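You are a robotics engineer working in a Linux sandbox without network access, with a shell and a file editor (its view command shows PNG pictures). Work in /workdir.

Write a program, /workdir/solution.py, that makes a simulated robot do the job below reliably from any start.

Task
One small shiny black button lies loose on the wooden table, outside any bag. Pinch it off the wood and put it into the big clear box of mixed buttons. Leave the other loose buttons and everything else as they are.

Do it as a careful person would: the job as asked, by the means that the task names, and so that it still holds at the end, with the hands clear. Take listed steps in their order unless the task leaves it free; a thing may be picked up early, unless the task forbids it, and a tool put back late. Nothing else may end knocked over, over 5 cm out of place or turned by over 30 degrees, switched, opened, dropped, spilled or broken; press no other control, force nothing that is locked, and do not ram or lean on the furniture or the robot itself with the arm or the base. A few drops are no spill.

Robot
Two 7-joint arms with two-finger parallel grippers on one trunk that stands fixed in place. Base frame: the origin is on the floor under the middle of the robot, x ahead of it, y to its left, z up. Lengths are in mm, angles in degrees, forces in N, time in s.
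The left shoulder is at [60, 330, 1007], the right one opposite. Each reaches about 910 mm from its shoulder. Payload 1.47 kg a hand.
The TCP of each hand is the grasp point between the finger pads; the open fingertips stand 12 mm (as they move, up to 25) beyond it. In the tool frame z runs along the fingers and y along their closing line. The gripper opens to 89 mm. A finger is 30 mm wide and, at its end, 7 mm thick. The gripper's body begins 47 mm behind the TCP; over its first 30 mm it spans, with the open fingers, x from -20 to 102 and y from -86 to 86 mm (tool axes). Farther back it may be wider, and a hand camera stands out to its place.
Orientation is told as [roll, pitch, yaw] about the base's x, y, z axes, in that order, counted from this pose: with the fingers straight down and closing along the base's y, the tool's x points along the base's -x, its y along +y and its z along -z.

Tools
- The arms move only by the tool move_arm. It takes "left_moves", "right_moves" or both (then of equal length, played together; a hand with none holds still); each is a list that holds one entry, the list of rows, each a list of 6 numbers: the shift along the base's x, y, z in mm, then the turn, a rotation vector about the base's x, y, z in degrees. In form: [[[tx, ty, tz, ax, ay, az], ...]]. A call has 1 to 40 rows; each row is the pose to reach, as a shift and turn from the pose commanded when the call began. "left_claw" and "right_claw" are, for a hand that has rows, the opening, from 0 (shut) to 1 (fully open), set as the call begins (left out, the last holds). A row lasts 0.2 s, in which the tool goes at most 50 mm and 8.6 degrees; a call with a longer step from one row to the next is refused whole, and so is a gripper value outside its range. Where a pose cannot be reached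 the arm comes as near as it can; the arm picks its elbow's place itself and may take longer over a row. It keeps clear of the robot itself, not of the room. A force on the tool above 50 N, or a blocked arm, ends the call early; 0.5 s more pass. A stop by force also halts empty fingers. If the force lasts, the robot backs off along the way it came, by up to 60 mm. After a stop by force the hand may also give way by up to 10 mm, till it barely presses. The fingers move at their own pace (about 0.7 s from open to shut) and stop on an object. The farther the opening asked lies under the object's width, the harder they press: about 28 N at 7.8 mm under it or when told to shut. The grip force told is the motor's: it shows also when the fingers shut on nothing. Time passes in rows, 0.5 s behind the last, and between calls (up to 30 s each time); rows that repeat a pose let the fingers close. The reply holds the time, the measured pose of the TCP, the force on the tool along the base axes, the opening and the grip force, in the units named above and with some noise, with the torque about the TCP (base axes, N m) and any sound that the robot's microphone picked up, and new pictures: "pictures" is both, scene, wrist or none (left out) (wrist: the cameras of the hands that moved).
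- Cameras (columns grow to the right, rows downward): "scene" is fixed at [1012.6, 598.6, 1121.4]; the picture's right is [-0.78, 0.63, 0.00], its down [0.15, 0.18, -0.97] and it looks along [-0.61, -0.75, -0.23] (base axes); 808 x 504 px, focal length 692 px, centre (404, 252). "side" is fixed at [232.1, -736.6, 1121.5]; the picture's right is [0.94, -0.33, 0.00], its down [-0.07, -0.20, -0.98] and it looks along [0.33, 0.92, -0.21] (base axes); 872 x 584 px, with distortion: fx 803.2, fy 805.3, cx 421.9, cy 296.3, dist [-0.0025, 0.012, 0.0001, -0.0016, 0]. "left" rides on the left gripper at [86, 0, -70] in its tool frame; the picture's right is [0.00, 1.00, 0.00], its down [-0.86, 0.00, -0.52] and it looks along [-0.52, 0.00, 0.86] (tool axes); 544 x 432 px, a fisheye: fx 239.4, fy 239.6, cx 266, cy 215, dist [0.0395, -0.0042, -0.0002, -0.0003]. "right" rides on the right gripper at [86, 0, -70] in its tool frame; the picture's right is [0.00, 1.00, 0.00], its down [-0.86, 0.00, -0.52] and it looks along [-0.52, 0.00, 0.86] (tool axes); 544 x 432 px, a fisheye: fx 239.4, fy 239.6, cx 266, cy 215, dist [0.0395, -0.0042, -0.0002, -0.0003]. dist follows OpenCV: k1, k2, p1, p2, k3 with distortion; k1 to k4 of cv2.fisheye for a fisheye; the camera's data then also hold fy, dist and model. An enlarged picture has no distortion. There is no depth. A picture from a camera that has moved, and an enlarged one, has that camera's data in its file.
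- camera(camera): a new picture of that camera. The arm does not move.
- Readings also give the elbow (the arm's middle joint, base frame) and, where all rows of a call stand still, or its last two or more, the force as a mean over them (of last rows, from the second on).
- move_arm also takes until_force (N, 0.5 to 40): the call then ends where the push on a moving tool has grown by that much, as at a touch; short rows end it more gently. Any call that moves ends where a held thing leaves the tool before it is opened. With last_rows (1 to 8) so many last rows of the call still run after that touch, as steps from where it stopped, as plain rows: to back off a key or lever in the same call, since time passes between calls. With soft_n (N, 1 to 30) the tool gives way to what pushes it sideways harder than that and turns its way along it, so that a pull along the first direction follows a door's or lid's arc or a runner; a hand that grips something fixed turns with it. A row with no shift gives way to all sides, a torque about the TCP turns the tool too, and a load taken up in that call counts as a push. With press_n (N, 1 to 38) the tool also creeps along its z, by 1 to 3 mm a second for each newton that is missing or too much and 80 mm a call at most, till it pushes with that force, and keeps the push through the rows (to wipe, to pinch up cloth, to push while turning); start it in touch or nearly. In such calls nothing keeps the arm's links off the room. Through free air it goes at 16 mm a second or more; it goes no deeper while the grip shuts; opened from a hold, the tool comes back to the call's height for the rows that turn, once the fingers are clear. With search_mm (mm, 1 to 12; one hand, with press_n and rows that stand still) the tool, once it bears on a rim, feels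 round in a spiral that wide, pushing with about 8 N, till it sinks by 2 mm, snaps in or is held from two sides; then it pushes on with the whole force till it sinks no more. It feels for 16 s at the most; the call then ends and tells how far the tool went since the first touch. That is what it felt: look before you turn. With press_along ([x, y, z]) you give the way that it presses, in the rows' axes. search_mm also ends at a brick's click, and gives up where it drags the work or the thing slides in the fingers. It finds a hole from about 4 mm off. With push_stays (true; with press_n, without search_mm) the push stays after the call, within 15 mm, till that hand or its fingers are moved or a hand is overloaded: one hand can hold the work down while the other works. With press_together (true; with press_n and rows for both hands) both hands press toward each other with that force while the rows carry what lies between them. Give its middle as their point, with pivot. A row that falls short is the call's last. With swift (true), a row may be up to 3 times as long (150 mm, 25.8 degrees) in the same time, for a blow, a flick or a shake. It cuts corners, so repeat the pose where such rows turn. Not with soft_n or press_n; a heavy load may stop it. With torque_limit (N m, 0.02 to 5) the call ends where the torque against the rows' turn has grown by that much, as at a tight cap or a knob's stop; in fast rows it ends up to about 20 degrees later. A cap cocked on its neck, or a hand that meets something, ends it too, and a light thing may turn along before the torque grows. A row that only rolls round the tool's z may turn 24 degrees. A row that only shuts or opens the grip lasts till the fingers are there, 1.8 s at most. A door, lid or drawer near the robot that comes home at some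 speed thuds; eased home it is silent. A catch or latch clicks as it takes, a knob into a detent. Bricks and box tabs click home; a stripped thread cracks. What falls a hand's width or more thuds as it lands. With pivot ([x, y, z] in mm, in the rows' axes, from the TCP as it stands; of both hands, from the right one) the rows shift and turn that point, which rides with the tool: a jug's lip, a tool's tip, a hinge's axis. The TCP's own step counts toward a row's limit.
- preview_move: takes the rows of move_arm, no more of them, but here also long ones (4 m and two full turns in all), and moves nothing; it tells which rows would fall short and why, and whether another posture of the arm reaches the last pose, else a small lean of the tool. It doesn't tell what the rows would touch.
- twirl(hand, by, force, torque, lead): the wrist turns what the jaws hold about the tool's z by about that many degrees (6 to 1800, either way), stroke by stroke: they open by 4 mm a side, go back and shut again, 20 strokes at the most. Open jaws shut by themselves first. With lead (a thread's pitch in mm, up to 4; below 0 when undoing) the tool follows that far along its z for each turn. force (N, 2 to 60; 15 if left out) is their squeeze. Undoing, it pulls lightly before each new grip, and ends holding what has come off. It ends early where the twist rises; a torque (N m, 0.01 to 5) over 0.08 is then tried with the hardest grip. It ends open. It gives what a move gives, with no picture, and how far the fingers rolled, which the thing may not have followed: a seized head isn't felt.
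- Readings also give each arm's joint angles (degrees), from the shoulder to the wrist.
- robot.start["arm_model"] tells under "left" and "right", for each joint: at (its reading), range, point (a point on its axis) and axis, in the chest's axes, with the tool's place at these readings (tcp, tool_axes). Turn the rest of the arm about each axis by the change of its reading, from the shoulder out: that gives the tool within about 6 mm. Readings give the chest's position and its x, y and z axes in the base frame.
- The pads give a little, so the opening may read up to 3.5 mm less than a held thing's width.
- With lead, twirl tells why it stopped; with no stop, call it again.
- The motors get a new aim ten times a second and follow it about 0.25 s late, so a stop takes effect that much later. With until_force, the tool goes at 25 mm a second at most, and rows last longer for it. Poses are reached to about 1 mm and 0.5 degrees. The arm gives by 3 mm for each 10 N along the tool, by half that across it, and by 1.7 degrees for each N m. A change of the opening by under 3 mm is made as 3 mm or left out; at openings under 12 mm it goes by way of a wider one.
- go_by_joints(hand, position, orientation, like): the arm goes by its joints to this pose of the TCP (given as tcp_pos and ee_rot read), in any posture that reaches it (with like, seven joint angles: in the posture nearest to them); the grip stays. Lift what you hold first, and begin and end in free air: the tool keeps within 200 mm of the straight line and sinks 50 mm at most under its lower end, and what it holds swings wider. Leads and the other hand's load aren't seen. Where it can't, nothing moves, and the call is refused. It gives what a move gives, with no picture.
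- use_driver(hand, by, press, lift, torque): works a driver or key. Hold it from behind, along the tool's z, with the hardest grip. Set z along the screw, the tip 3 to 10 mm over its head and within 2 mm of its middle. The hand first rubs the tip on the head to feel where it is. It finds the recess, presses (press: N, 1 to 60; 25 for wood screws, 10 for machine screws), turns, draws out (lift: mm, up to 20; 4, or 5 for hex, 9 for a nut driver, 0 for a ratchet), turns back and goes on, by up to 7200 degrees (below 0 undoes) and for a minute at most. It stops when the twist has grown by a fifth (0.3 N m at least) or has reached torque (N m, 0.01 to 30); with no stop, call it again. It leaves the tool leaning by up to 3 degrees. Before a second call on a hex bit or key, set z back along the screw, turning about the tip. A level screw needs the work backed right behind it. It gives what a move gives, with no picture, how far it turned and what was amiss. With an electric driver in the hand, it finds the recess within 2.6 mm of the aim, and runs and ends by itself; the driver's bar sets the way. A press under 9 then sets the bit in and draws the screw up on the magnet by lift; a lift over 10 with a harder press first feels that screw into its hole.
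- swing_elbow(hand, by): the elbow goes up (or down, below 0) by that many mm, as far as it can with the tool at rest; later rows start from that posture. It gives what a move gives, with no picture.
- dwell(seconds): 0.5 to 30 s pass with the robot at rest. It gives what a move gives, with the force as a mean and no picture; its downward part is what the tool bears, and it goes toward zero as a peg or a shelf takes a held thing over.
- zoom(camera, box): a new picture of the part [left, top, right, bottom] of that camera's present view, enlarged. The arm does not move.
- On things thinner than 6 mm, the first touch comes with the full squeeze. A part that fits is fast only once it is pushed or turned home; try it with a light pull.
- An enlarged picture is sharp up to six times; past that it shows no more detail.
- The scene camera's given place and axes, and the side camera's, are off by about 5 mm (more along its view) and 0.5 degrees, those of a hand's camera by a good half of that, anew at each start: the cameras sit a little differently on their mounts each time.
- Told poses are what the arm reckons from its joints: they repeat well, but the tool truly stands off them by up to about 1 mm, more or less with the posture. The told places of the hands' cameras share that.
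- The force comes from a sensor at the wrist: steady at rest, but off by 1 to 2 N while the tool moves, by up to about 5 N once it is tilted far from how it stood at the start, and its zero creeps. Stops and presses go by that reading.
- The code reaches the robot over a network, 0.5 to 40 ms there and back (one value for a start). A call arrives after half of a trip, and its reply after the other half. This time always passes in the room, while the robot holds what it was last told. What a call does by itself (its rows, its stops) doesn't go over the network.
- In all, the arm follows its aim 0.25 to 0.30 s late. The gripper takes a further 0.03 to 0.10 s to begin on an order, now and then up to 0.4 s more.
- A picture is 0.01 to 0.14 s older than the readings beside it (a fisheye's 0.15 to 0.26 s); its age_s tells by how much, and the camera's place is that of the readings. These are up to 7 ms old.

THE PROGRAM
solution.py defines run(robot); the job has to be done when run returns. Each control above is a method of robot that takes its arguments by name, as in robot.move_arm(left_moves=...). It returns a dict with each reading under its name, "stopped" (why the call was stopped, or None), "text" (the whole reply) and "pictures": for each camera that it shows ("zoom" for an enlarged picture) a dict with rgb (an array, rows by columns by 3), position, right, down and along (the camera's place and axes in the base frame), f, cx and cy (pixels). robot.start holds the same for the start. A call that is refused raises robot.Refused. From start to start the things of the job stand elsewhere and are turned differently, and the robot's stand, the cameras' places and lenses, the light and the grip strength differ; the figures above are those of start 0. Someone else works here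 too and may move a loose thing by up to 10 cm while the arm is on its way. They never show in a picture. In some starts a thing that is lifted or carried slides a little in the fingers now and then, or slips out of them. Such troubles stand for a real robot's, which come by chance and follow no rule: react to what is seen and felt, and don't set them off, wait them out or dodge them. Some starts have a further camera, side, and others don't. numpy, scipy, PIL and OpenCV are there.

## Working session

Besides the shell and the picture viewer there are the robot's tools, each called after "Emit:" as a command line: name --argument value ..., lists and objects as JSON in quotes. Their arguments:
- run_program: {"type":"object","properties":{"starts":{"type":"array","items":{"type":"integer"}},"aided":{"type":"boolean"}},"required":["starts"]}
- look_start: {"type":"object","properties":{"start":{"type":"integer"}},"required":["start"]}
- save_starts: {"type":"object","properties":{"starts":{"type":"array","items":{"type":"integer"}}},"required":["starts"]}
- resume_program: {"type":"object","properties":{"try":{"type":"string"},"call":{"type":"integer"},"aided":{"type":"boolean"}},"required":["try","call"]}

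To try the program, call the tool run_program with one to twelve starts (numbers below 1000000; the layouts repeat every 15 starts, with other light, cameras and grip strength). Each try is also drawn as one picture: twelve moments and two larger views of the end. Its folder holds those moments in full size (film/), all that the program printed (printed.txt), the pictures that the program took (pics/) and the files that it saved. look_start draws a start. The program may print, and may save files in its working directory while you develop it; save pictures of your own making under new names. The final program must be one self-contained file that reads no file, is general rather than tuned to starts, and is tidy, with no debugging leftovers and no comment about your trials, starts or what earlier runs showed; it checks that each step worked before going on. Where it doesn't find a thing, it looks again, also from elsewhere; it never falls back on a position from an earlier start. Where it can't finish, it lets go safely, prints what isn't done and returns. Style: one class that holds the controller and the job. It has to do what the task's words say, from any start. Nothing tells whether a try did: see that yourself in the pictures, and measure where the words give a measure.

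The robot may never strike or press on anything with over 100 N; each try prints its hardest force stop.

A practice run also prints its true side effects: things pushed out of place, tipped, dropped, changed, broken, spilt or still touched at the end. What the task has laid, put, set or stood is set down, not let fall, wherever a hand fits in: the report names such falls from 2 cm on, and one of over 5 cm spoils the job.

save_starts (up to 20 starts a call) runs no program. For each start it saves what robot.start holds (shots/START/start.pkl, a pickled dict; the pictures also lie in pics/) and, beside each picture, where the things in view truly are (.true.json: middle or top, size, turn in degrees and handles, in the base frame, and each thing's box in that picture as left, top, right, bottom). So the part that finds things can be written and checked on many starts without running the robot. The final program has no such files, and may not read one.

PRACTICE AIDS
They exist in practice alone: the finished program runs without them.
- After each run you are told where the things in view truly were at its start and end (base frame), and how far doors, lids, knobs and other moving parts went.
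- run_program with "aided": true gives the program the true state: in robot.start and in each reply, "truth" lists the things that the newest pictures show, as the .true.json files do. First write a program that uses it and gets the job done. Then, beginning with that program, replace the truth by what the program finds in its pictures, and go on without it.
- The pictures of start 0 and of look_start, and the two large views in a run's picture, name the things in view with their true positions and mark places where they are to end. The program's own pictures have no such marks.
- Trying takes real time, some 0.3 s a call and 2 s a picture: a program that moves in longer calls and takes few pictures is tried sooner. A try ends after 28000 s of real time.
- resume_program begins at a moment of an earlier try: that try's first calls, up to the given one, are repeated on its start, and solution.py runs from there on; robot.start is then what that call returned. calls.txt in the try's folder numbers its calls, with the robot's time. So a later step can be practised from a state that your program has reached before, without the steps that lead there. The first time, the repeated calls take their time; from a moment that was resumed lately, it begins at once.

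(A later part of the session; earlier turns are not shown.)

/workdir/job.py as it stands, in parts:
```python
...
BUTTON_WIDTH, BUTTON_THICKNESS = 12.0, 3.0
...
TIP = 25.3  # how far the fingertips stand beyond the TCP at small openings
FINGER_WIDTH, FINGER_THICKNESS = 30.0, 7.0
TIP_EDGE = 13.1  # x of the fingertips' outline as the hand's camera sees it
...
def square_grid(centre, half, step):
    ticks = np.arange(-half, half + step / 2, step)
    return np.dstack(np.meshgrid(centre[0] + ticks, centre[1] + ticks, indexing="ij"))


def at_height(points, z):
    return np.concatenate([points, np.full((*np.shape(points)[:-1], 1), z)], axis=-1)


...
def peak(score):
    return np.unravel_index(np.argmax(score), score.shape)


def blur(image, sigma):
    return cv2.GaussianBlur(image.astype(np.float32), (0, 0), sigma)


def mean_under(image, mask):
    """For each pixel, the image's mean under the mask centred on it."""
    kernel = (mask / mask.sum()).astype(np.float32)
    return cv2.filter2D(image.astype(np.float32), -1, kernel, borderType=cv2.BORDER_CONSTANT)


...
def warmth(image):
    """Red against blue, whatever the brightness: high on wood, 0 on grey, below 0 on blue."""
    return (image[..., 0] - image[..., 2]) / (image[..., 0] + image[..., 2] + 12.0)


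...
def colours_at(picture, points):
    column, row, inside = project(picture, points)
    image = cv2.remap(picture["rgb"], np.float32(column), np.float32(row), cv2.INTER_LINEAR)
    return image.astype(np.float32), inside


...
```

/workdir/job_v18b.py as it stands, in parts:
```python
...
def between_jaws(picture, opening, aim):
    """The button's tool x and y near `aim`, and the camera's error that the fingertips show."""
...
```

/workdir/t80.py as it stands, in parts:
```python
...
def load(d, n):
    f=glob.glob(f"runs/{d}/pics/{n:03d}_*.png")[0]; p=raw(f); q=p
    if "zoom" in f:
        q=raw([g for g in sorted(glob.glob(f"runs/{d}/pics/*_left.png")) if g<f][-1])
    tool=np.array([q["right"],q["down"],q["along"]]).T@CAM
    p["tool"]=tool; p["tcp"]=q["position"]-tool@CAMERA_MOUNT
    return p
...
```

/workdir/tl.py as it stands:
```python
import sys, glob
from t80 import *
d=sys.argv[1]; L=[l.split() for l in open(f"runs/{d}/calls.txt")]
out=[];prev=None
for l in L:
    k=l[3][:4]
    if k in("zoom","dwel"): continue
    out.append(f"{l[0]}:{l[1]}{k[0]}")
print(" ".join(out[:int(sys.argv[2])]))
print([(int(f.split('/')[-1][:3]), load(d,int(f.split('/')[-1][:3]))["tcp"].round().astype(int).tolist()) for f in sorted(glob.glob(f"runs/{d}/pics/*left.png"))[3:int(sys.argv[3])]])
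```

```bash
cd /workdir && cat job_v18b.py | sed -n 420,890p
```

```text
        return bool(self.move(self.over(self.tcp()[:2], lowest), step=step, until_force=TOUCH))

    def let_go(self):
        """Open the fingers a little and draw them straight out."""
        for _ in range(3):
            self.stay(opening=OPENING)
            if self.opening() > BUTTON_WIDTH + 6.0:
                break
        self.rise()

    def swing_to(self, x, y, yaw, slant=0.0):
        """Take the left arm to a place high up in a good posture; False if it has none there."""
        if self.tcp()[2] < LOOK_Z - 20.0:
            self.travel([*self.tcp()[:2], LOOK_Z])
        try:
            self.take(self.robot.go_by_joints(hand="left", position=[x, y, LOOK_Z],
                                              orientation=[0.0, slant, yaw],
                                              like=LAID_BACK if slant else UPRIGHT))
        except self.robot.Refused:
            self.slant = 0.0
            return False
        self.yaw, self.slant = yaw, slant
        return True

    def get_ready(self):
        post = [*WATCH_POST[:2], LOOK_Z + 60.0]
        if self.play(self.rows(post, WATCH_POST[2], "right"), "right", OPENING):
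            raise RuntimeError("the right hand was stopped on its way aside")
        self.swing_to(*LOOKOUTS[0][1])

    # Looking

    def placed(self, picture, hand):
        """The picture, with the pose of the hand that took it."""
        tool = self.attitude(hand).as_matrix() @ TOOL_DOWN
        return {**picture, "tcp": self.tcp(hand), "tool": tool}

    def look(self, hand="left"):
        """A picture from a hand's camera, once the arms have come to rest."""
        self.take(self.robot.dwell(seconds=0.5))
        return self.placed(self.robot.camera(camera=hand)["pictures"][hand], hand)

    def look_from(self, lookout):
        self.rise()
        self.travel([*lookout[:2], LOOK_Z], lookout[2], opening=OPENING)
        return self.look()

    def enlarge(self, picture, centre, half, z):
        """A sharp picture of a level square in the left camera's view, or None if out of view."""
        column, row, inside = project(picture, at_height(square_grid(centre, half, half / 10), z))
        if inside.mean() < 0.15:
            return None
        box = [int(column[inside].min()), int(row[inside].min()),
               int(column[inside].max()) + 1, int(row[inside].max()) + 1]
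        return self.placed(self.robot.zoom(camera="left", box=box)["pictures"]["zoom"], "left")

    def map_wood(self, picture):
        """Add a picture to the maps of the bare wood and of the table's edge."""
        image, seen = top_view(picture, self.map, self.table_z)
        self.wood |= seen & woody(blur(image, 0.7))
        labels = ndimage.label(morph(self.wood, cv2.MORPH_OPEN, 15.0 / MAP_STEP))[0]
        areas = np.bincount(labels.ravel(), weights=labels.ravel() > 0)
        boards = np.argwhere((areas > 0.1 * areas.max())[labels])[:, ::-1].astype(np.int32)
        table = cv2.fillConvexPoly(np.zeros(labels.shape, np.uint8), cv2.convexHull(boards), 1)
        self.inland = MAP_STEP * (ndimage.distance_transform_edt(table)
                                  - ndimage.distance_transform_edt(1 - table))

    def map_relief(self, pair):
        """Add a stereo pair to the map of how high things stand on the table."""
        self.relief = np.fmin(self.relief, stereo_heights(pair, self.map, self.seen_z, 4.0))

    def measure_heap(self, pair):
        """Find how high the buttons lie in the box; False if the pictures don't tell."""
        around, grid = square_grid(self.box[0], 270.0, 3.0), square_grid(self.box[0], 84.0, 1.2)
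        ground = table_height(pair, around, self.seen_z + np.arange(-9.0, 10.0)) or self.seen_z
        heights = stereo_heights(pair, grid, ground, 1.0)[self.outside_box(grid) < -55.0]
        if np.isfinite(heights).mean() < 0.5:
            return False
        self.heap_top = min(np.nanpercentile(heights, 97), BOX_HEIGHT)
        return True

    def survey(self):
        """Map the table, find the box on it and measure how high the buttons lie in it."""
        levels = np.arange(LOOK_Z - 500.0, LOOK_Z - 150.0, 3.0)
        for self.lookouts in LOOKOUTS:
            pair = [self.look_from(lookout) for lookout in self.lookouts]
            self.table_z = self.seen_z = self.seen_z or table_height(pair, self.map, levels)
            if self.table_z is None:
                continue
            for picture in pair:
                self.map_wood(picture)
            self.map_relief(pair)
            self.first_pictures += pair
            fits = [fit_box(picture, self.map, self.table_z) for picture in pair]
            score, *self.box = max(fits, key=lambda fit: fit[0])
            if score > BOX_MATCH and self.measure_heap(pair):
                return
        raise RuntimeError("the box of buttons was not found on the table")

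    def follow_box(self):
        """Check with the right hand's camera that nobody has moved the box."""
        score, middle, yaw = fit_box(self.look("right"), self.map, self.table_z)
        if score > BOX_MATCH and np.linalg.norm(middle - self.box[0]) > 30.0:
            self.box = [middle, yaw]

    def outside_box(self, points):
        """How far points lie outside the box's rim, seen from above; below 0 inside."""
        middle, yaw = self.box
        return (np.abs((points - middle) @ turn(yaw)) - BOX_SIZE / 2).max(axis=-1)

    def obstacles(self):
        """The map of how high things stand; what could not be measured counts as tall."""
        heights = np.where(self.wood | (self.inland < 2 * MAP_STEP), 0.0, self.relief)
        gap, nearest = ndimage.distance_transform_edt(np.isnan(heights), return_indices=True)
        heights = np.where(gap * MAP_STEP < 15.0, heights[tuple(nearest)], BOX_HEIGHT)
        heights = ndimage.median_filter(heights, size=5)
        heights[self.outside_box(self.map) < 0.0] = BOX_HEIGHT
        heights[self.outside_box(self.map) < -RIM_WIDTH] = self.heap_top
        return np.minimum(heights, BOX_HEIGHT)

    def buttons_on_table(self, picture, centre, half):
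        """The black buttons on the table that an enlarged part of this picture shows."""
        close_up = self.enlarge(picture, centre, half, self.table_z)
        buttons = black_buttons(close_up, centre, half, self.table_z) if close_up else []
        return [{**button, "picture": close_up} for button in buttons if self.is_on_table(button)]

    def is_on_table(self, button):
        """Whether it is neither in the box nor past the edge; wood around it earns some leeway."""
        leeway = 15.0 if button["on_wood"] else 0.0
        return (self.outside_box(button["place"]) > -10.0 - leeway
                and sample(self.inland, self.map, button["place"][None])[0] > 10.0 - leeway)

    def is_new(self, button):
        """Whether the first pictures show nothing as black where this button lies now."""
        grid = square_grid(button["place"], 12.0, 1.0)
        views = [top_view(picture, grid, self.seen_z)
                 for picture in [button["picture"], *self.first_pictures]]
        tones = [blur(image.max(axis=-1) + 2.0 * np.ptp(image, axis=-1), 1.5)[seen].min()
                 for image, seen in views if seen.mean() > 0.8]
        return len(tones) > 1 and min(tones[1:]) > 1.5 * tones[0]

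    def is_loose(self, button):
        """Whether this is surely the loose button, and not one in a bag."""
        moved = np.linalg.norm(button["place"] - self.last_place)
        return button["on_wood"] or (button["free"] > FREE
                                     and (moved < 3 * BUTTON_WIDTH or self.is_new(button)))

    def doubts(self, button):
        """How often a closer look at this button's place has shown nothing."""
        return sum(np.linalg.norm(button["place"] - place) < BUTTON_WIDTH
                   for place in self.false_leads)

    def scan(self, picture):
        """Yield the black buttons in the left camera's view, going through it tile by tile."""
        pitch = 0.6 * (picture["position"][2] - self.table_z)
        ahead = picture["position"][:2] + 0.2 * pitch * turn(self.yaw)[:, 0]
        tiles = square_grid(ahead, pitch, pitch).reshape(-1, 2)
        for centre in sorted(tiles, key=lambda tile: np.linalg.norm(tile - ahead)):
            image, seen = top_view(picture, square_grid(centre, pitch / 2, 3.0), self.table_z)
            if (seen & woody(image)).mean() > 0.02:
                yield from self.buttons_on_table(picture, centre, pitch / 2 + 20.0)

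    def sightings(self):
        """Yield the black buttons seen from where the hand is, then from every lookout."""
        yield from self.scan(self.look())
        for lookouts in LOOKOUTS:
            pair = []
            for lookout in lookouts:
                pair.append(self.look_from(lookout))
                self.map_wood(pair[-1])
                yield from self.scan(pair[-1])
            self.map_relief(pair)

    def search(self):
        """The loose button, else the likeliest one that has come to lie among things; or None."""
        likely = []
        for button in self.sightings():
            if self.is_loose(button) and not self.doubts(button):
                return button
            if (self.is_loose(button) or self.is_new(button)) and self.doubts(button) < 2:
                likely.append(button)
        return max(likely, key=lambda button: button["free"] - self.doubts(button), default=None)

    # Pinching

    def plan_pinch(self, button):
        """The yaw, and the button's place along the pads, that leave the hand the most room."""
        place, step = button["place"], 0.5
        grid = square_grid(place, 45.0, step)
        image, seen = top_view(button["picture"], grid, self.table_z)
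        warm = warmth(blur(image, 1.0))
        distance = np.linalg.norm(grid - place, axis=-1)
        ground = np.median(warm[(distance > 9.0) & (distance < 14.0)])
        foreign = seen & (warm < 0.72 * ground) & (distance > 9.0)
        foreign = morph(foreign, cv2.MORPH_OPEN, 1.5 / step) | (distance > 60.0)
        crowding = np.clip(1.0 - ndimage.distance_transform_edt(~foreign) * step / 5.0, 0.0, 1.0)
        sweep = square_grid((0.0, 0.0), OPENING / 2 + FINGER_THICKNESS, 1.0).reshape(-1, 2)
        sweep = sweep[np.abs(sweep[:, 0]) <= FINGER_WIDTH / 2]
        obstacles = self.obstacles()
        sight, sight_heights = sight_lines()
        yaws, plans = np.arange(-20, 325, 5), []
        rolls = self.state["left_joint angles"][-1] + yaws - self.yaw
        for yaw in yaws[np.abs(rolls) < WRIST_RANGE]:
            axes = tool_plane(yaw)
            points, heights = hand_underside(yaw, 3.0 + len(self.missed_yaws))
            points, heights = points[heights > 20.0], heights[heights > 20.0]
            # A button that shoots out of the jaws goes along their closing line.
            shot = sample(self.inland, self.map, place + np.outer([-40.0, 40.0], axes[:, 1])).min()
            cost = max(50.0 - shot, 0.0) / 5.0 + abs(yaw - 45.0) / 60.0
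            cost += sum(abs(yaw - missed) < 15.0 for missed in self.missed_yaws)
            if button["on_edge"]:
                cost += 200.0 * (button["axis"] @ axes[:, 1]) ** 2
            for offset in range(-11, 12):
                centre = place - offset * axes[:, 0]
                clash = sample(obstacles, self.map, centre + points) - heights
                crowd = sample(crowding, grid, centre + sweep @ axes.T).sum()
                hidden = sample(obstacles, self.map, centre + sight @ axes.T) > sight_heights
                plans.append((cost + offset ** 2 / 12.0 + crowd / 8.0 + 10.0 * hidden.any()
                              + np.maximum(clash, 0.0).sum() / 20.0, yaw, offset))
        return min(plans)[1:]

    def straddle(self, place, yaw, offset):
        """Stand the open fingers on the table on both sides of the button."""
        axes, aim = tool_plane(yaw), np.array([offset, 0.0])
        self.travel(self.over(place - axes @ aim, HOVER), yaw)
        felt = self.table_z != self.seen_z
        for _ in range(3):
            if not self.feel_down(-20.0) or self.tip_height() > (5.0 if felt else 18.0):
                return False
            tips = self.tcp() - [0.0, 0.0, TIP]
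            picture = self.enlarge(self.look(), tips[:2], 30.0, tips[2])
            seen, camera_error = between_jaws(picture, self.opening(), aim)
            if seen is None:
                return False
            error = seen - aim
            if np.abs(error).max() < 2.5:
                self.camera_error[:2] = camera_error
                self.table_z = min(self.table_z, tips[2]) if felt else tips[2]
                return True
            self.travel([self.tcp() + [0.0, 0.0, 16.0], self.tcp() + [*(axes @ error), 16.0]])
        return False

    def squeeze(self):
        """Shut the fingers while they bear lightly on what is under them."""
        press = {"press_n": TOUCH, "press_along": [0.0, 0.0, -1.0]}
        self.stay(**press)
        self.stay(4, opening=0.0, **press)

    def step_up(self):
        """Stand the fingertips on a larger button that the black one lies on."""
        self.stay(4, opening=OPENING)
        self.move(self.over(self.tcp()[:2], 2 * BUTTON_THICKNESS))
        self.stay(4, opening=BUTTON_WIDTH + 3.0)
        self.feel_down(0.0)

    def look_closely(self, place):
        """The button near this place as seen from above it, or from a little aside; or None."""
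        self.rise()
        for aside in ([0.0, 0.0], [-30.0, 30.0], [-30.0, -30.0]):
            camera = tool_plane(self.yaw) @ (CAMERA_MOUNT[:2] + aside)
            self.travel(self.over(place - camera, HOVER), opening=OPENING)
            buttons = [seen for seen in self.buttons_on_table(self.look(), place, 70.0)
                       if np.linalg.norm(seen["place"] - place) < 30.0]
            if buttons:
                return max(buttons, key=lambda seen: seen["free"])
        return None

    def pinch(self, place):
        """Take the button that was seen at this place between the fingertips."""
        self.last_place = place
        button = self.look_closely(place)
        if not button:
            self.false_leads.append(place)
            return False
        yaw, offset = self.plan_pinch(button)
        if self.straddle(button["place"], yaw, offset):
            self.squeeze()
            if self.opening() > BUTTON_WIDTH + 6.0:
                self.step_up()
                self.squeeze()
            # A grip by its faces will do on bare wood; elsewhere it may have caught a bag too.
            by_faces = (button["on_edge"] and button["on_wood"]
                        and abs(self.opening() - BUTTON_THICKNESS) < 1.0)
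            if self.holding() and (by_faces or self.opening() > BUTTON_WIDTH - 4.0):
                return True
        self.missed_yaws.append(yaw)
        return False

    def is_cramped(self, button):
        """Whether the box leaves an upright hand too little room to pinch the button."""
        return self.outside_box(button["place"]) < (45.0 if len(self.missed_yaws) > 1 else 15.0)

    def open_wood(self, near, outward):
        """A place near this one with bare wood all around and room for the laid-back hand."""
        bare = ndimage.distance_transform_edt(morph(self.wood, cv2.MORPH_CLOSE, 3.0)) * MAP_STEP
        room = ndimage.distance_transform_edt(self.obstacles() < 20.0) * MAP_STEP
        lane = np.min([sample(room, self.map, self.map + back * outward)
                       for back in range(40, 260, 20)], axis=0)
        way = np.linalg.norm(self.map - near, axis=-1)
        return self.map[peak(np.minimum(bare, 30.0) + np.minimum(lane, 80.0) / 2 - way / 10.0)]

    def pinch_by_corners(self, place, outward):
        """Take the button between the low corners of the laid-back fingers and back off."""
        picture = self.enlarge(self.look(), place, 35.0, self.table_z)
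        if picture is None:
            return False
        picture["position"] = picture["position"] - picture["tool"] @ self.camera_error
        buttons = black_buttons(picture, place, 35.0, self.table_z)
        if not buttons:
            return False
        behind = max(buttons, key=lambda seen: seen["free"])["place"] + CORNER * outward
        self.move(self.over(behind, 3.0), step=12.0, until_force=NUDGE)
        self.feel_down(-20.0)
        self.squeeze()
        if not self.holding():
            self.stay(4, opening=OPENING)
        self.move([self.tcp() + [*(back * outward), CLEARANCE] for back in (4.0, 35.0)], step=15.0)
        return self.holding()

    def draw_out(self, place):
        """Reach under the box's rim with the hand laid back and move the button to open wood."""
        middle, yaw = self.box
        spot = (place - middle) @ turn(yaw)
        side = np.argmax(np.abs(spot) - BOX_SIZE / 2)
        outward = np.sign(spot[side]) * turn(yaw)[:, side]
        stand_off = place + STAND_OFF * outward
        if not self.swing_to(*stand_off, np.degrees(np.arctan2(outward[1], outward[0])), SLANT):
            return
        self.travel(self.over(stand_off, HOVER), opening=OPENING)
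        self.feel_down(STAND_HEIGHT)
        if abs(self.tip_height() - STAND_HEIGHT) < 5.0 and self.pinch_by_corners(place, outward):
            self.last_place = self.open_wood(stand_off, outward)
            self.move(self.over(self.last_place + CORNER * outward, CLEARANCE), step=15.0)
            self.feel_down(-20.0)
        self.let_go()
        self.swing_to(*self.lookouts[1])

    # Carrying

    def route(self, goal):
        """TCP positions of a low way to the goal, round tall things and back from the edge."""
        obstacles = self.obstacles()
        lowest = np.zeros_like(obstacles)
        points, heights = hand_underside(self.yaw, CLEARANCE)
        for height in np.unique(heights):
            cells = np.rint(points[heights == height] / MAP_STEP).astype(int) + 40
            footprint = np.zeros((81, 81), np.uint8)
            footprint[tuple(cells.T)] = 1
            lowest = np.maximum(lowest, cv2.dilate(obstacles, footprint) - height)
        toll = 1.0 + lowest / 10.0 + np.clip(50.0 - self.inland, 0.0, None) / 15.0
        toll += 20.0 * np.linalg.norm(lean(self.map), axis=-1)
        start = self.tcp()[:2]
        bends = square_grid((start + goal) / 2, 240.0, 15.0).reshape(-1, 1, 2)
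        t = np.linspace(0.0, 1.0, 121)[:, None]
        curves = (1 - t) ** 2 * start + 2 * t * (1 - t) * bends + t ** 2 * goal
        steps = np.linalg.norm(np.gradient(curves, axis=1), axis=-1)
        best = np.argmin((sample(toll, self.map, curves) * steps).sum(axis=1))
        curve, way = curves[best], np.cumsum(steps[best])
        needed = np.minimum(sample(lowest, self.map, curve) + CLEARANCE, CROSSING)
        count = min(int(way[-1] / 22.0) + 2, 30)
        stops, stride = np.linspace(way[0], way[-1], count, retstep=True)
        # The arm lags behind its aim, so it starts to climb a whole stride early.
        return [self.over(curve[np.abs(way - stop).argmin()],
                          needed[(way > stop - stride / 2) & (way < stop + stride)].max())
                for stop in stops]

    def carry(self):
        """Take the button over the rim, as low as is safe all the way; False if it slips out."""
        self.follow_box()
        for _ in range(3):
            self.move(self.route(self.box[0] + LANDING))
            if self.holding():
                self.follow_box()
            if not self.holding():
                return False
            if self.outside_box(self.tcp()[:2]) < -WELL_INSIDE:
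                return True
        raise RuntimeError("the hand did not get over the box")

    def set_down(self):
        """Let the button go at the top of the heap; False if it slips out on the way down."""
        self.feel_down(self.heap_top + HEAP_GAP)
        if not self.holding():
            return False
        if self.tip_height() > self.heap_top + HEAP_GAP + 5.0:
            raise RuntimeError("the fingers did not get down to the buttons in the box")
        self.move(self.tcp() + [0.0, 0.0, BUTTON_THICKNESS + 1.0], opening=BUTTON_WIDTH + 5.0)
        # A heap that gives way can flick the button up, so the nearly shut fingers cover it.
        self.stay(opening=BUTTON_WIDTH / 2)
        self.take(self.robot.dwell(seconds=SETTLING))
        return True

    def withdraw(self):
        """Draw the hand back from the box without any of its buttons clinging to the fingers."""
        for _ in range(4):
            self.move(self.over(self.last_place, self.heap_top + SHEDDING), until_force=TOUCH)
            for opening in (0.0, OPENING):
                self.stay(opening=opening)
            views = zip(self.first_pictures[::-1], self.lookouts[::-1])
            self.clinging = all(clings(before, self.look_from(spot)) for before, spot in views)
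            if not self.clinging:
                return
            self.travel(self.over(self.last_place, HOVER))

    def table_is_clear(self):
        """Watch the heap come to rest and see that the button has stayed in."""
        picture = self.look_from(self.lookouts[1])
        for _ in range(10):
            self.take(self.robot.dwell(seconds=STILL))
            before, picture = picture, self.look()
            if not has_stirred((before, picture), self.last_place, self.seen_z + self.heap_top):
                break
        return not any(map(self.is_loose, self.scan(picture))) and not self.thud

    # The job

    def put_button_in_box(self):
        """True once the button is set down in the box, False if it has slipped out over it."""
        over_box = drawing = False
        for _ in range(ATTEMPTS):
            button = self.search()
            if not button and self.thud:
                raise RuntimeError("it was heard to fall and was not found again")
            if not button and over_box:
                return False
            if not button:
                raise RuntimeError("no loose black button was found on the table")
            self.thud = over_box = False
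            drawing = not drawing and self.is_cramped(button)
            if drawing:
                self.draw_out(button["place"])
                continue
            if self.pinch(button["place"]):
                placed = self.carry() and self.set_down()
                self.last_place = self.tcp()[:2]
                inside = -self.outside_box(self.last_place)
                over_box = inside > -CLEARANCE
                if inside > WELL_INSIDE:
                    self.withdraw()
                    if self.table_is_clear():
                        return placed
            self.let_go()
            if len(self.missed_yaws) == MISSES:
                raise RuntimeError("it could not be pinched where it lies")
        raise RuntimeError("the button would not stay in the fingers")

    def back_out(self):
        """Lay a button that is still held back on the table, and lift the hand clear."""
        if self.holding():
            self.move(self.route(self.last_place))
            self.feel_down(-20.0)
        self.let_go()

    def run(self):
        try:
            self.get_ready()
            self.survey()
            if self.put_button_in_box():
                print("The black button is set down in the box.")
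            else:
                print("Not set down: the black button slipped out over the box. It is nowhere "
                      "on the table, so it should lie in the box.")
        except (RuntimeError, self.robot.Refused) as reason:
            print(f"Not done: the black button is not set down in the box, since {reason}.")
            self.back_out()
        if self.clinging:
            print("Not put back: a button from the box clings to the fingers.")


def run(robot):
    ButtonJob(robot).run()
```

```bash
cd /workdir && python3 tl.py 122_start1224 60 20 | head -80; cat runs/122_start1224/printed.txt | head -30
```

```text
1:3.4m 2:5.2g 3:6.4m 5:7.4c 6:9.3m 8:10.4c 10:17.4c 12:19.1m 14:20.1c 16:21.3m 17:27.7m 19:28.7c 21:29.8m 22:31.5m 24:32.5c 26:33.7m 27:35.5m 29:36.5c 31:37.5m 32:39.1m 33:40.7m 35:41.7c 37:42.7m 39:43.7c 41:44.9m 42:51.3m 44:52.4c 46:53.4m 47:55.1m 49:56.1c 51:57.2m 52:59.0m 54:60.0c 56:61.0m 57:61.8m 58:63.3m 60:64.3c 62:65.4m 64:66.4c 66:67.6m 67:74.0m 69:75.0c 71:76.0m 72:77.9m 74:78.9c 76:79.9m 77:81.7m 79:82.7c 81:83.7m 82:84.5m 83:86.1m 85:87.1c 87:88.1m 89:89.1c 91:90.3m 92:96.7m 94:97.7c 96:98.8m 97:100.6m 99:101.6c
[(13, [531, 150, 1041]), (17, [484, 218, 876]), (23, [431, 164, 767]), (28, [425, 162, 767]), (34, [428, 166, 767]), (41, [424, 163, 877]), (45, [484, 219, 876]), (52, [430, 164, 767]), (57, [426, 162, 767]), (63, [428, 166, 767]), (70, [425, 163, 876]), (74, [484, 218, 877]), (80, [430, 164, 767]), (85, [426, 162, 767]), (91, [427, 165, 767]), (98, [426, 163, 876]), (102, [484, 218, 877])]
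top 68---- h0.0w12.0 bag0/0d |- h1.3w2.4- h1.4w2.9-- h1.2w2.9-- unpinched
```

```bash
cd /workdir && cat zs.py; cat exp42.py | head -80; ls runs/122_start1224 runs/122_start1224/pics | head -60
```

```text
import glob, cv2, numpy as np, sys
from t80 import *
ims=[]
for d in sys.argv[1:]:
    for f in sorted(glob.glob(f"runs/{d}/pics/*left.png"))[1:]:
        n=int(f.split('/')[-1][:3]); p=load(d,n)
        g=glob.glob(f"runs/{d}/pics/{n+1:03d}_zoom.png")
        if p["tcp"][2]<800 and g:
            im=cv2.resize(cv2.imread(g[0]),(220,220),interpolation=cv2.INTER_AREA); cv2.putText(im,f"{d[-4:]} {n} z{p['tcp'][2]:.1f}",(3,14),0,.5,(0,255,255),1); ims.append(im)
while len(ims)%7: ims.append(ims[0]*0)
cv2.imwrite("v/m.png", np.vstack([np.hstack(ims[i:i+7]) for i in range(0,len(ims),7)]))


class W(ButtonJob):
    def thing(self, name, near):
        c = [t for t in self.state["truth"] if t["name"] == name]
        return min(c, key=lambda p: np.linalg.norm(np.array(p["centre"])[:2] - near), default={"centre": [0, 0, 0], "corners": np.zeros((4, 3))})
    def grip_faces(self):
        h = self.tip_height(); r = ButtonJob.grip_faces(self); self.note += f" F{h:.1f}w{self.opening():.1f}"; return r
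    def squeeze(self):
        h = self.tip_height(); ButtonJob.squeeze(self); self.note += f" h{h:.1f}w{self.opening():.1f}"
def run(robot):
    rng = np.random.default_rng(); j = W(robot); j.note = ""
    j.get_ready(); j.survey(); j.note = f"top {j.heap_top:.0f}"
    bag0 = j.thing("zip bag", j.box[0] + (-141, 195)); bag = np.array(bag0["centre"])
    def ang(b): d = np.subtract(*np.array(b["corners"])[:2]); return np.degrees(np.arctan2(d[1], d[0]))
    try:
        for n in range(4):
            for _ in range(6):
                b = j.search()
                if not b: raise RuntimeError("lost")
                if j.pinch(b["place"]): break
                j.note += "-"; j.let_go()
            else: raise RuntimeError("unpinched")
            j.missed_yaws = []
            j.move(j.tcp() + [0, 0, 15.0]); j.stay()
            now = j.thing("zip bag", bag[:2])
            j.note += f" bag{np.linalg.norm(now['centre'] - bag):.0f}/{(ang(now) - ang(bag0) + 45) % 90 - 45:.0f}d |"
            if n == 3 or j.overhang: break
            spot = np.array(now["centre"])[:2] + turn(-44) @ [rng.uniform(-25, 28), rng.uniform(-20, 15)]
            if j.holding():
                j.move(j.route(spot)); j.feel_down(2.0)
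            j.last_place = j.tcp()[:2]; j.let_go()
        j.back_out()
    except RuntimeError as e: j.note += " " + str(e); j.back_out()
    print(j.note)
    j.move([300.0, 620.0, 1150.0], 150.0)
runs/122_start1224:
calls.txt
film
film.png
pics
printed.txt
solution.py

runs/122_start1224/pics:
000_left.json
000_left.png
000_right.json
000_right.png
000_scene.json
000_scene.png
000_side.json
000_side.png
006_left.json
006_left.png
010_left.json
010_left.png
013_left.json
013_left.png
014_zoom.json
014_zoom.png
017_left.json
017_left.png
018_zoom.json
018_zoom.png
023_left.json
023_left.png
024_zoom.json
024_zoom.png
028_left.json
028_left.png
029_zoom.json
029_zoom.png
034_left.json
034_left.png
035_zoom.json
035_zoom.png
041_left.json
041_left.png
042_zoom.json
042_zoom.png
045_left.json
045_left.png
046_zoom.json
046_zoom.png
052_left.json
052_left.png
053_zoom.json
053_zoom.png
057_left.json
057_left.png
058_zoom.json
058_zoom.png
063_left.json
063_left.png
064_zoom.json
```

```bash
cd /workdir && python3 zs.py 122_start1224 && python3 -c "
import cv2
im=cv2.imread('v/m.png'); print(im.shape); cv2.imwrite('v/m2.png', im[:440])"
```

```text
(880, 1540, 3)
```

View /workdir/v/m2.png

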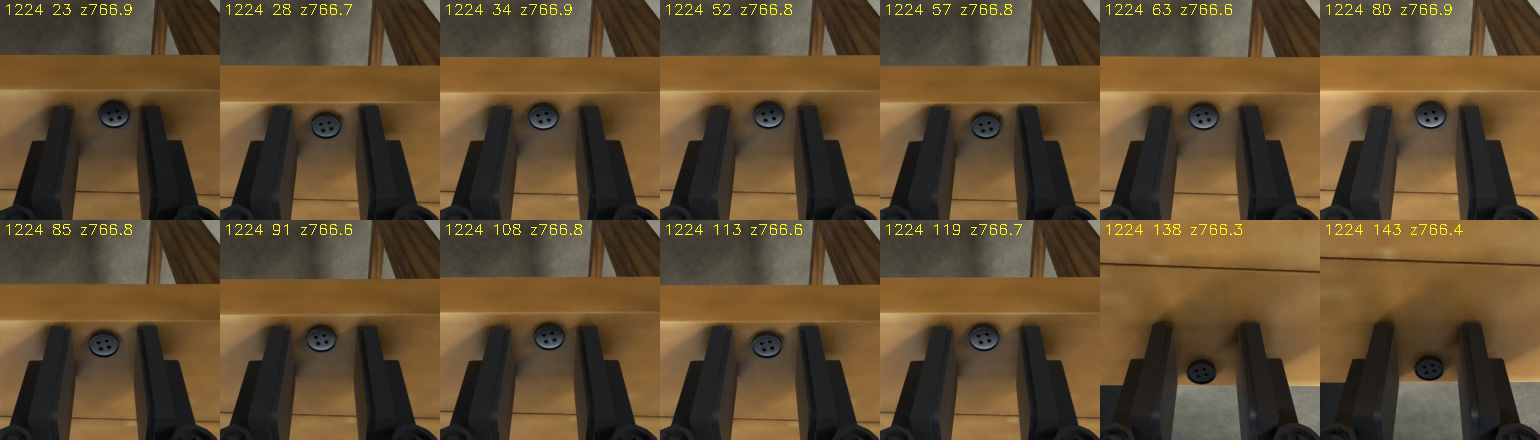

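```bash
cd /workdir && cat t80.py; cat > t98.py <<'E'
import glob, sys, json, numpy as np
from t80 import *
import job_v18b as J
d=sys.argv[1]
for f in sorted(glob.glob(f"runs/{d}/pics/*left.png"))[1:]:
    n=int(f.split('/')[-1][:3]); p=load(d,n)
    g=glob.glob(f"runs/{d}/pics/{n+1:03d}_zoom.png")
    if p["tcp"][2]<800 and g:
        z=load(d,n+1,"zoom") if load.__code__.co_argcount>2 else None
        z["tcp"],z["tool"]=p["tcp"],p["tool"]
        print(n, np.round(p["tcp"],1), J.between_jaws(z,24.0,np.zeros(2)))
E
python3 t98.py 122_start1224
```

```text
import json, glob, cv2, numpy as np, job
from job import *
_d = np.array([-0.86,0,-0.52]); _d/=np.linalg.norm(_d)
CAM = np.array([[0,1,0], _d, np.cross([0,1,0],_d)])
def raw(f):
    j=json.load(open(f[:-3]+"json"))
    p={k:(np.array(v) if isinstance(v,list) else v) for k,v in j.items()}
    p["rgb"]=cv2.imread(f)[...,::-1].copy(); return p
def load(d, n):
    f=glob.glob(f"runs/{d}/pics/{n:03d}_*.png")[0]; p=raw(f); q=p
    if "zoom" in f:
        q=raw([g for g in sorted(glob.glob(f"runs/{d}/pics/*_left.png")) if g<f][-1])
    tool=np.array([q["right"],q["down"],q["along"]]).T@CAM
    p["tool"]=tool; p["tcp"]=q["position"]-tool@CAMERA_MOUNT
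    return p
class Fake:
    start={}; Refused=Exception
def surveyed(d, a=6, b=9):
    j=ButtonJob(Fake()); pics=iter([load(d,a),load(d,b)]); j.look_from=lambda l: next(pics); j.survey(); return j
if __name__=="__main__":
    d="088_start263"; j=surveyed(d); print(j.box, j.table_z, j.heap_top)
    r=load(d,35); print(fit_box(r,j.map,j.table_z))
    for n in (42,46,51,62,63,64,65,66,67,72,96,97,98,99,100,101):
        p=load(d,n); ray=p["along"]; c=(p["position"]+ray*(740-p["position"][2])/ray[2])[:2]
        bs=black_buttons(p,c,110,740.)
        print(n, c.round(), [(b["place"].round().tolist(), round(b["free"],2), b["on_wood"], b["on_edge"], round(j.outside_box(b["place"])), round(sample(j.inland,j.map,b["place"][None])[0])) for b in bs])Traceback (most recent call last):
  File "/workdir/t98.py", line 10, in <module>
    z["tcp"],z["tool"]=p["tcp"],p["tool"]
    ~^^^^^^^
TypeError: 'NoneType' object does not support item assignment
```

```bash
cd /workdir && cat > t98.py <<'E'
import glob, sys, json, numpy as np
from t80 import *
import job_v18b as J
d=sys.argv[1]
for f in sorted(glob.glob(f"runs/{d}/pics/*left.png"))[1:]:
    n=int(f.split('/')[-1][:3]); p=load(d,n)
    g=glob.glob(f"runs/{d}/pics/{n+1:03d}_zoom.png")
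    if p["tcp"][2]<800 and g:
        z=load(d,n+1)
        print(n, np.round(p["tcp"],1), [J.between_jaws(z,24.0,np.array([a,0.])) for a in (0,)])
E
python3 t98.py 122_start1224; sed -n 15,36p runs/122_start1224/calls.txt | cut -c1-200
```

```text
23 [430.5 164.4 766.9] [(array([9.75, 2.75]), array([-4.  , -1.25]))]
28 [425.3 162.1 766.7] [(array([5.25, 0.75]), array([-3.75, -2.  ]))]
34 [427.7 165.6 766.9] [(array([ 9.75, -0.5 ]), array([-4.  , -1.75]))]
52 [430.  164.3 766.8] [(array([9.75, 1.75]), array([-4. , -1.5]))]
57 [426.  161.6 766.8] [(array([5.5 , 1.25]), array([-3.75, -2.  ]))]
63 [427.8 166.  766.6] [(array([ 9.75, -0.5 ]), array([-4.  , -1.75]))]
80 [430.1 164.4 766.9] [(array([9.75, 2.  ]), array([-4. , -1.5]))]
85 [425.8 162.4 766.8] [(array([6.25, 0.5 ]), array([-3.75, -2.  ]))]
91 [426.8 165.2 766.6] [(array([ 9.25, -0.75]), array([-4.  , -1.75]))]
108 [429.8 163.6 766.8] [(array([9.75, 2.  ]), array([-4. , -1.5]))]
113 [425.9 162.  766.6] [(array([5.75, 1.  ]), array([-3.75, -2.  ]))]
119 [427.2 165.7 766.7] [(array([ 9.75, -0.75]), array([-4.  , -1.75]))]
138 [430.1 164.1 766.3] [(array([-9.75, -2.5 ]), array([-3.75, -1.25]))]
143 [426.6 164.6 766.4] [(array([-9.  ,  0.25]), array([-3.75, -1.25]))]
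168 [584.7 108.7 768.2] [(None, array([3.  , 8.75]))]
195 [588.4 107.5 768.1] [(array([2.75, 1.  ]), array([-3.75, -1.  ]))]
200 [585.6 106.9 768. ] [(array([0.75, 0.  ]), array([-4.  , -1.25]))]
230 [595.8  95.5 768.1] [(array([-9.75,  1.75]), array([-3.5, -1.5]))]
252 [587.6 101.8 768. ] [(array([-8.5,  7. ]), array([-3.75, -2.  ]))]
257 [581.9 106.8 768.3] [(None, array([-3.75, -2.  ]))]
272 [574.  113.6 768. ] [(array([-8.75,  0.75]), array([-4.  , -2.75]))]
292 [580.6 108.8 767.7] [(array([-9.75,  7.75]), array([-4.  , -1.25]))]
298 [587.8 117.6 767.7] [(array([-5.25, -7.75]), array([-4. , -0.5]))]
303 [589.7 110.1 768.2] [(array([-7.  ,  0.25]), array([-4.  , -2.75]))]
15 20.1 s zoom
16 21.3 s move_arm
17 27.7 s move_arm
18 28.7 s dwell
19 28.7 s camera
20 28.8 s zoom
21 29.8 s move_arm
22 31.5 s move_arm
23 32.5 s dwell
24 32.5 s camera
25 32.6 s zoom
26 33.7 s move_arm
27 35.5 s move_arm
28 36.5 s dwell
29 36.5 s camera
30 36.5 s zoom
31 37.5 s move_arm
32 39.1 s move_arm
33 40.7 s move_arm
34 41.7 s dwell
35 41.7 s camera
36 41.7 s zoom
```

```bash
cd /workdir && cat > t99.py <<'E'
import glob, sys, json, numpy as np
from t80 import *
def scores(picture, opening=24.0):
    grid = square_grid((0.0, 0.0), 32.0, 0.25)
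    points = picture["tcp"] + at_height(grid, TIP) @ picture["tool"].T
    image = blur(colours_at(picture, points)[0], 1.0)
    ground = np.maximum(warmth(image), 0.0) + 0.3 * np.log(image[..., 0] + 12.0)
    x, y = np.moveaxis(grid, -1, 0)
    back, out = TIP_EDGE - x, np.abs(y) - opening / 2
    tips = (back > 0) & (back < 4) & (out > 0) & (out < FINGER_THICKNESS)
    beside = (back > -3) & (back < 4) & (out > -3) & (out < FINGER_THICKNESS + 4) & ~tips
    score = mean_under(ground, beside) - mean_under(ground, tips)
    score *= np.abs(grid).max(axis=-1) < 10.0
    if score.max()<0.1: return None
    camera_error = grid[peak(score)]
    flat = np.hypot(x, y) - BUTTON_WIDTH / 2
    on_edge = np.maximum(np.abs(x) - 6.5, np.abs(y) - BUTTON_THICKNESS / 2)
    r=[]
    for outline, parallax in ((flat, 3.0), (on_edge, 8.5)):
        places = grid - camera_error + [parallax, 0.0]
        in_gap = (np.abs(places) < [20.0, opening / 2 - 4.0]).all(axis=-1)
        beside = (outline > 0.5) & (outline < 2.0)
        score = (mean_under(ground, beside) - mean_under(ground, outline < 0.0)) * in_gap
        r.append((round(float(score.max()),2), places[peak(score)].tolist()))
    return r
if __name__=="__main__":
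  for d in sys.argv[1:]:
    for f in sorted(glob.glob(f"runs/{d}/pics/*left.png"))[1:]:
        n=int(f.split('/')[-1][:3]); p=load(d,n)
        g=glob.glob(f"runs/{d}/pics/{n+1:03d}_zoom.png")
        if p["tcp"][2]<800 and g:
            print(n, scores(load(d,n+1)))
E
python3 t99.py 122_start1224
```

```text
23 [(0.34, [11.5, 2.75]), (0.22, [17.25, -0.25])]
28 [(0.29, [5.25, 0.75]), (0.2, [11.25, 4.0])]
34 [(0.3, [12.75, -1.0]), (0.22, [16.0, 2.75])]
52 [(0.32, [13.5, 1.25]), (0.22, [16.75, 5.0])]
57 [(0.3, [5.5, 1.25]), (0.21, [11.25, 4.25])]
63 [(0.3, [13.0, -1.0]), (0.22, [16.25, 2.75])]
80 [(0.33, [13.5, 1.5]), (0.22, [16.75, 5.25])]
85 [(0.29, [6.25, 0.5]), (0.21, [12.0, 3.5])]
91 [(0.29, [9.25, -0.75]), (0.22, [15.0, 2.5])]
108 [(0.31, [10.5, 2.0]), (0.21, [16.0, 5.5])]
113 [(0.3, [5.75, 1.0]), (0.2, [11.5, 4.25])]
119 [(0.3, [12.5, -1.0]), (0.22, [15.75, 2.5])]
138 [(0.58, [-11.0, -2.5]), (0.31, [-4.5, -6.0])]
143 [(0.56, [-9.0, 0.25]), (0.3, [-2.5, -3.25])]
168 [(0.14, [3.75, 7.5]), (0.16, [-2.25, -7.75])]
195 [(0.32, [2.75, 1.0]), (0.17, [8.5, -2.0])]
200 [(0.34, [0.75, 0.0]), (0.18, [6.5, -1.75])]
230 [(0.37, [-10.75, 1.75]), (0.24, [-4.75, -1.5])]
252 [(0.48, [-8.5, 7.0]), (0.3, [-3.25, 3.75])]
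257 [(0.15, [17.75, -1.25]), (0.12, [-1.0, 3.25])]
272 [(0.36, [-8.75, 0.75]), (0.25, [-3.25, 4.5])]
292 [(0.3, [-14.5, 7.75]), (0.2, [-6.5, 4.25])]
298 [(0.44, [-5.25, -7.75]), (0.25, [-0.75, -7.75])]
303 [(0.5, [-7.0, 0.25]), (0.39, [-1.5, -3.0])]
```

```bash
cd /workdir && cat > t100.py <<'E'
import numpy as np, cv2
from t80 import *
out=[]
for n in (24,29,35,139):
    picture=load("122_start1224",n)
    grid = square_grid((0.0, 0.0), 32.0, 0.25)
    points = picture["tcp"] + at_height(grid, TIP) @ picture["tool"].T
    image = blur(colours_at(picture, points)[0], 1.0)
    ground = np.maximum(warmth(image), 0.0) + 0.3 * np.log(image[..., 0] + 12.0)
    x, y = np.moveaxis(grid, -1, 0)
    flat = np.hypot(x, y) - BUTTON_WIDTH / 2
    beside = (flat > 0.5) & (flat < 2.0)
    score = (mean_under(ground, beside) - mean_under(ground, flat < 0.0))
    g=np.clip((ground-0.8)*180,0,255); s=np.clip(score*500,0,255)
    out.append(np.vstack([image[::-1,:,::-1], np.dstack([g[::-1]]*3), np.dstack([s[::-1]]*3)]))
cv2.imwrite("v/m.png", np.hstack(out).astype(np.uint8))
E
python3 t100.py
```

```text
(no output)
```

View /workdir/v/m.png

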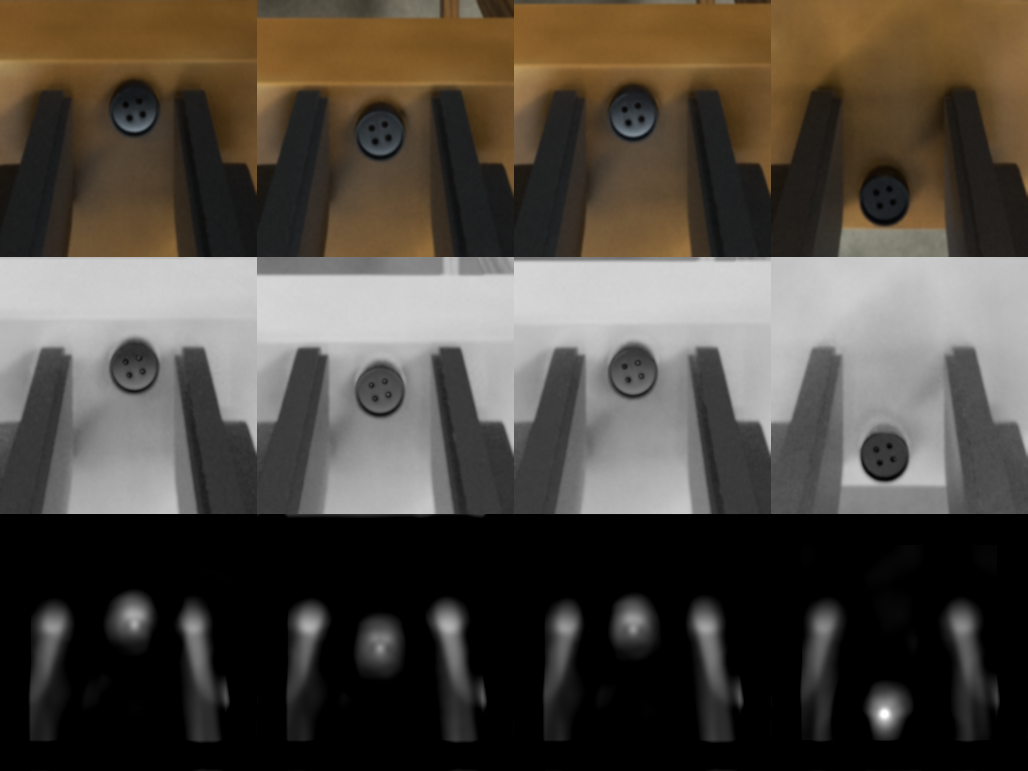

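```bash
cd /workdir && grep -l "jaws.pkl" *.py; ls -la jaws.pkl; for f in $(grep -l "jaws.pkl" *.py | tail -2); do echo "== $f"; cat $f | head -50; done
```

```text
t21.py
t22.py
-rw-r--r-- 1 agent agent 77298286 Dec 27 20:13 jaws.pkl
== t21.py
from dl import *
import sys,os
S=[]
for r in sorted(glob.glob('runs/0*')):
    if not os.path.exists(r+'/log.pkl'): continue
    try: L,P=load(r)
    except Exception as e: print(r,e); continue
    for p in P:
        if 'straddle' in p['tag'] and p['cam']=='zoom' and p['truth']:
            bs=[t for t in p['truth'] if t['name']=='small button']
            if not bs: continue
            trs=[((np.array(b['centre'])-p['tcp'])@p['tool'])[:2] for b in bs]
            k=int(np.argmin([np.hypot(*t) for t in trs]))
            S.append(dict(p,run=r[5:],tr=trs[k],tilt=bs[k].get('tilt'),truth=None))
print(len(S)); pickle.dump(S,open('jaws.pkl','wb'))
== t22.py
from dl import *
from job import *
S=pickle.load(open('jaws.pkl','rb'))
def bj(picture, opening, aim, on_edge, kw, kd):
    grid = square_grid((0.0, 0.0), 32.0, 0.25)
    points = picture["tcp"] + at_height(grid, TIP) @ picture["tool"].T
    image = blur(colours_at(picture, points)[0], 1.0)
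    warm = kw*np.maximum(warmth(image), 0.0)+kd*np.log(image[...,0]+12)
    x, y = np.moveaxis(grid, -1, 0)
    back, out = TIP_EDGE - x, np.abs(y) - opening / 2
    tips = (back > 0) & (back < 4) & (out > 0) & (out < FINGER_THICKNESS)
    beside = (back > -3) & (back < 4) & (out > -3) & (out < FINGER_THICKNESS + 4) & ~tips
    score = (mean_under(warm, beside) - mean_under(warm, tips)) * (np.abs(grid).max(axis=-1) < 10)
    s1=score.max()
    camera_error = grid[peak(score)]
    if on_edge:
        outline, parallax = np.maximum(np.abs(x) - 6.5, np.abs(y) - BUTTON_THICKNESS / 2), 5.5
    else:
        outline, parallax = np.hypot(x, y) - BUTTON_WIDTH / 2, 3.0
    places = grid - camera_error + [parallax, 0.0]
    in_gap = (np.abs(places - aim) < [10.0, opening / 2 - 4.0]).all(axis=-1)
    score = (mean_under(warm, (outline > 0.5) & (outline < 2)) - mean_under(warm, outline < 0))
    score *= in_gap
    return places[peak(score)],s1,score.max(),camera_error
for kw,kd in ((1,0),(0,.3),(1,.3),(.5,.3)):
    print('----',kw,kd); E=[]
    for p in S:
        e=p['tilt'] is not None and 45<p['tilt']<135
        r,s1,s2,ce=bj(p,p['width'],np.array([np.round(p['tr'][0]),0.]),e,kw,kd)
        d=r-p['tr']
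        if np.abs(d).max()>2: print(p['run'],p['i'],'tr',p['tr'],'got',r,round(float(s1),2),round(float(s2),2),ce,p['tilt'])
        else: E.append([*d,s1,s2])
    print(len(E),np.mean(E,0),np.std(E,0),np.min(E,0))
```

```bash
cd /workdir && cat > t101.py <<'E'
import glob, pickle, numpy as np, cv2, os
from t80 import *
S=[]
for r in sorted(glob.glob('runs/*_start*')):
    d=r[5:]
    if int(d[:3])<45: continue
    fs=sorted(glob.glob(f"{r}/pics/*left.png"))[1:]
    for f in fs:
        n=int(f.split('/')[-1][:3])
        if not os.path.exists(f"{r}/pics/{n+1:03d}_zoom.png"): continue
        j=json.load(open(f[:-3]+"json"))
        if j["position"][2]>850: continue
        try: z=load(d,n+1)
        except Exception as e: continue
        if z["tcp"][2]>775 or z["tool"][2,2]>-0.95: continue
        grid = square_grid((0.0, 0.0), 32.0, 0.25)
        points = z["tcp"] + at_height(grid, TIP) @ z["tool"].T
        S.append((d,n,colours_at(z, points)[0].astype(np.uint8)))
print(len(S)); pickle.dump(S,open('jaws2.pkl','wb'))
E
time python3 t101.py
```

```text
989
real	0m25.466s
user	0m20.237s
sys	0m1.907s
```

```bash
cd /workdir && cat > t102.py <<'E'
import pickle, numpy as np, cv2
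from t80 import *
S=pickle.load(open('jaws2.pkl','rb'))
grid = square_grid((0.0, 0.0), 32.0, 0.25); x, y = np.moveaxis(grid, -1, 0)
def crop(m):
    i=np.argwhere(m); r=np.abs(i-128).max(); return m[128-r:129+r,128-r:129+r]
def bj(im, mode, opening=24.0):
    image=blur(im,1.0)
    ground = np.maximum(warmth(image), 0.0) + 0.3 * np.log(image[..., 0] + 12.0)
    back, out = TIP_EDGE - x, np.abs(y) - opening / 2
    tips = (back > 0) & (back < 4) & (out > 0) & (out < FINGER_THICKNESS)
    beside = (back > -3) & (back < 4) & (out > -3) & (out < FINGER_THICKNESS + 4) & ~tips
    score = mean_under(ground, crop(beside)) - mean_under(ground, crop(tips))
    score *= np.abs(grid).max(axis=-1) < 10.0
    if score.max()<0.1: return [None]*len(mode)
    camera_error = grid[peak(score)]
    flat = np.hypot(x, y) - BUTTON_WIDTH / 2
    on_edge = np.maximum(np.abs(x) - 6.5, np.abs(y) - BUTTON_THICKNESS / 2)
    R=[]
    for m in mode:
        best=(0,None,None,None)
        for k,(outline, parallax) in enumerate(((flat, 3.0), (on_edge, 8.5))):
            places = grid - camera_error + [parallax, 0.0]
            in_gap = (np.abs(places) < [19.0, opening / 2 - 4.0]).all(axis=-1)
            if m==0: score = mean_under(ground, crop((outline > 0.5) & (outline < 2.0))) - mean_under(ground, crop(outline < 0.0))
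            if m==1: score = mean_under(ground, crop((outline > 0.5) & (outline < 2.0))) - mean_under(ground, crop((outline < 0.0)&(outline>-1.5)))
            score=score*in_gap
            if score.max()>best[0]: best=(score.max(),places[peak(score)],k,peak(score))
        R.append(best)
    return R
R=[bj(im,(0,1)) for d,n,im in S]
pickle.dump(R,open('jr.pkl','wb'))
ims=[]; D=[]
for (d,n,im),r in zip(S,R):
    if r[0] is None or r[0][1] is None or r[1][1] is None: continue
    dd=r[1][1]-r[0][1]
    if max(r[0][0],r[1][0])<0.18: continue
    D.append([*dd,r[0][0],r[1][0]])
    if np.abs(dd).max()>1.5 or min(r[0][0],r[1][0])<0.18:
        v=np.clip(im[...,::-1]*1.4,0,255).astype(np.uint8).copy()
        for rr,c in zip(r,((0,0,255),(0,255,0))):
            cv2.circle(v,(int(rr[3][1]),int(rr[3][0])),24 if rr[2]==0 else 6,c,1)
        v=v[::-1][40:230,55:205].copy(); cv2.putText(v,f"{d[:3]}/{d[9:]} {n}",(2,10),0,.4,(0,255,255),1); cv2.putText(v,f"{r[0][0]:.2f} {r[1][0]:.2f}",(2,185),0,.4,(0,255,255),1); ims.append(v)
D=np.array(D); print(len(D),len(ims),np.median(D,0),np.percentile(D,[5,95],axis=0))
while len(ims)%11: ims.append(ims[0]*0)
cv2.imwrite("v/m.png", np.vstack([np.hstack(ims[i:i+11]) for i in range(0,min(len(ims),66),11)]))
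E
time python3 t102.py
```

```text
974 10 [0.         0.         0.41461056 0.42466712] [[-0.25       -0.25        0.2949663   0.31075221]
 [ 0.25        0.25        0.60853817  0.58644826]]
real	0m51.667s
user	0m49.143s
sys	0m2.546s
```

View /workdir/v/m.png

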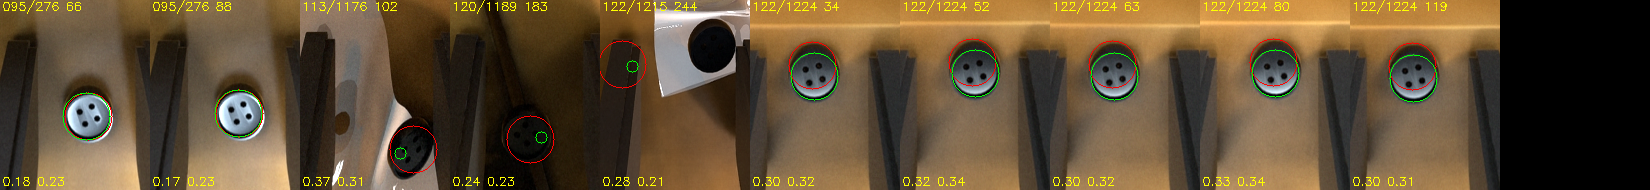

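```bash
cd /workdir && sed -i 's/            score=score\*in_gap/            if m==2: score = mean_under(ground, crop((outline > 0.5) \& (outline < 2.0))) - mean_under(ground, crop((outline < 0.0)\&(outline>-2.5)))\n            score=score*in_gap/; s/bj(im,(0,1))/bj(im,(0,2))/' t102.py && python3 t102.py
```

```text
973 7 [0.         0.         0.41464591 0.409078  ] [[-0.25       -0.25        0.29528675  0.28736484]
 [ 0.          0.          0.60854707  0.59229758]]
```

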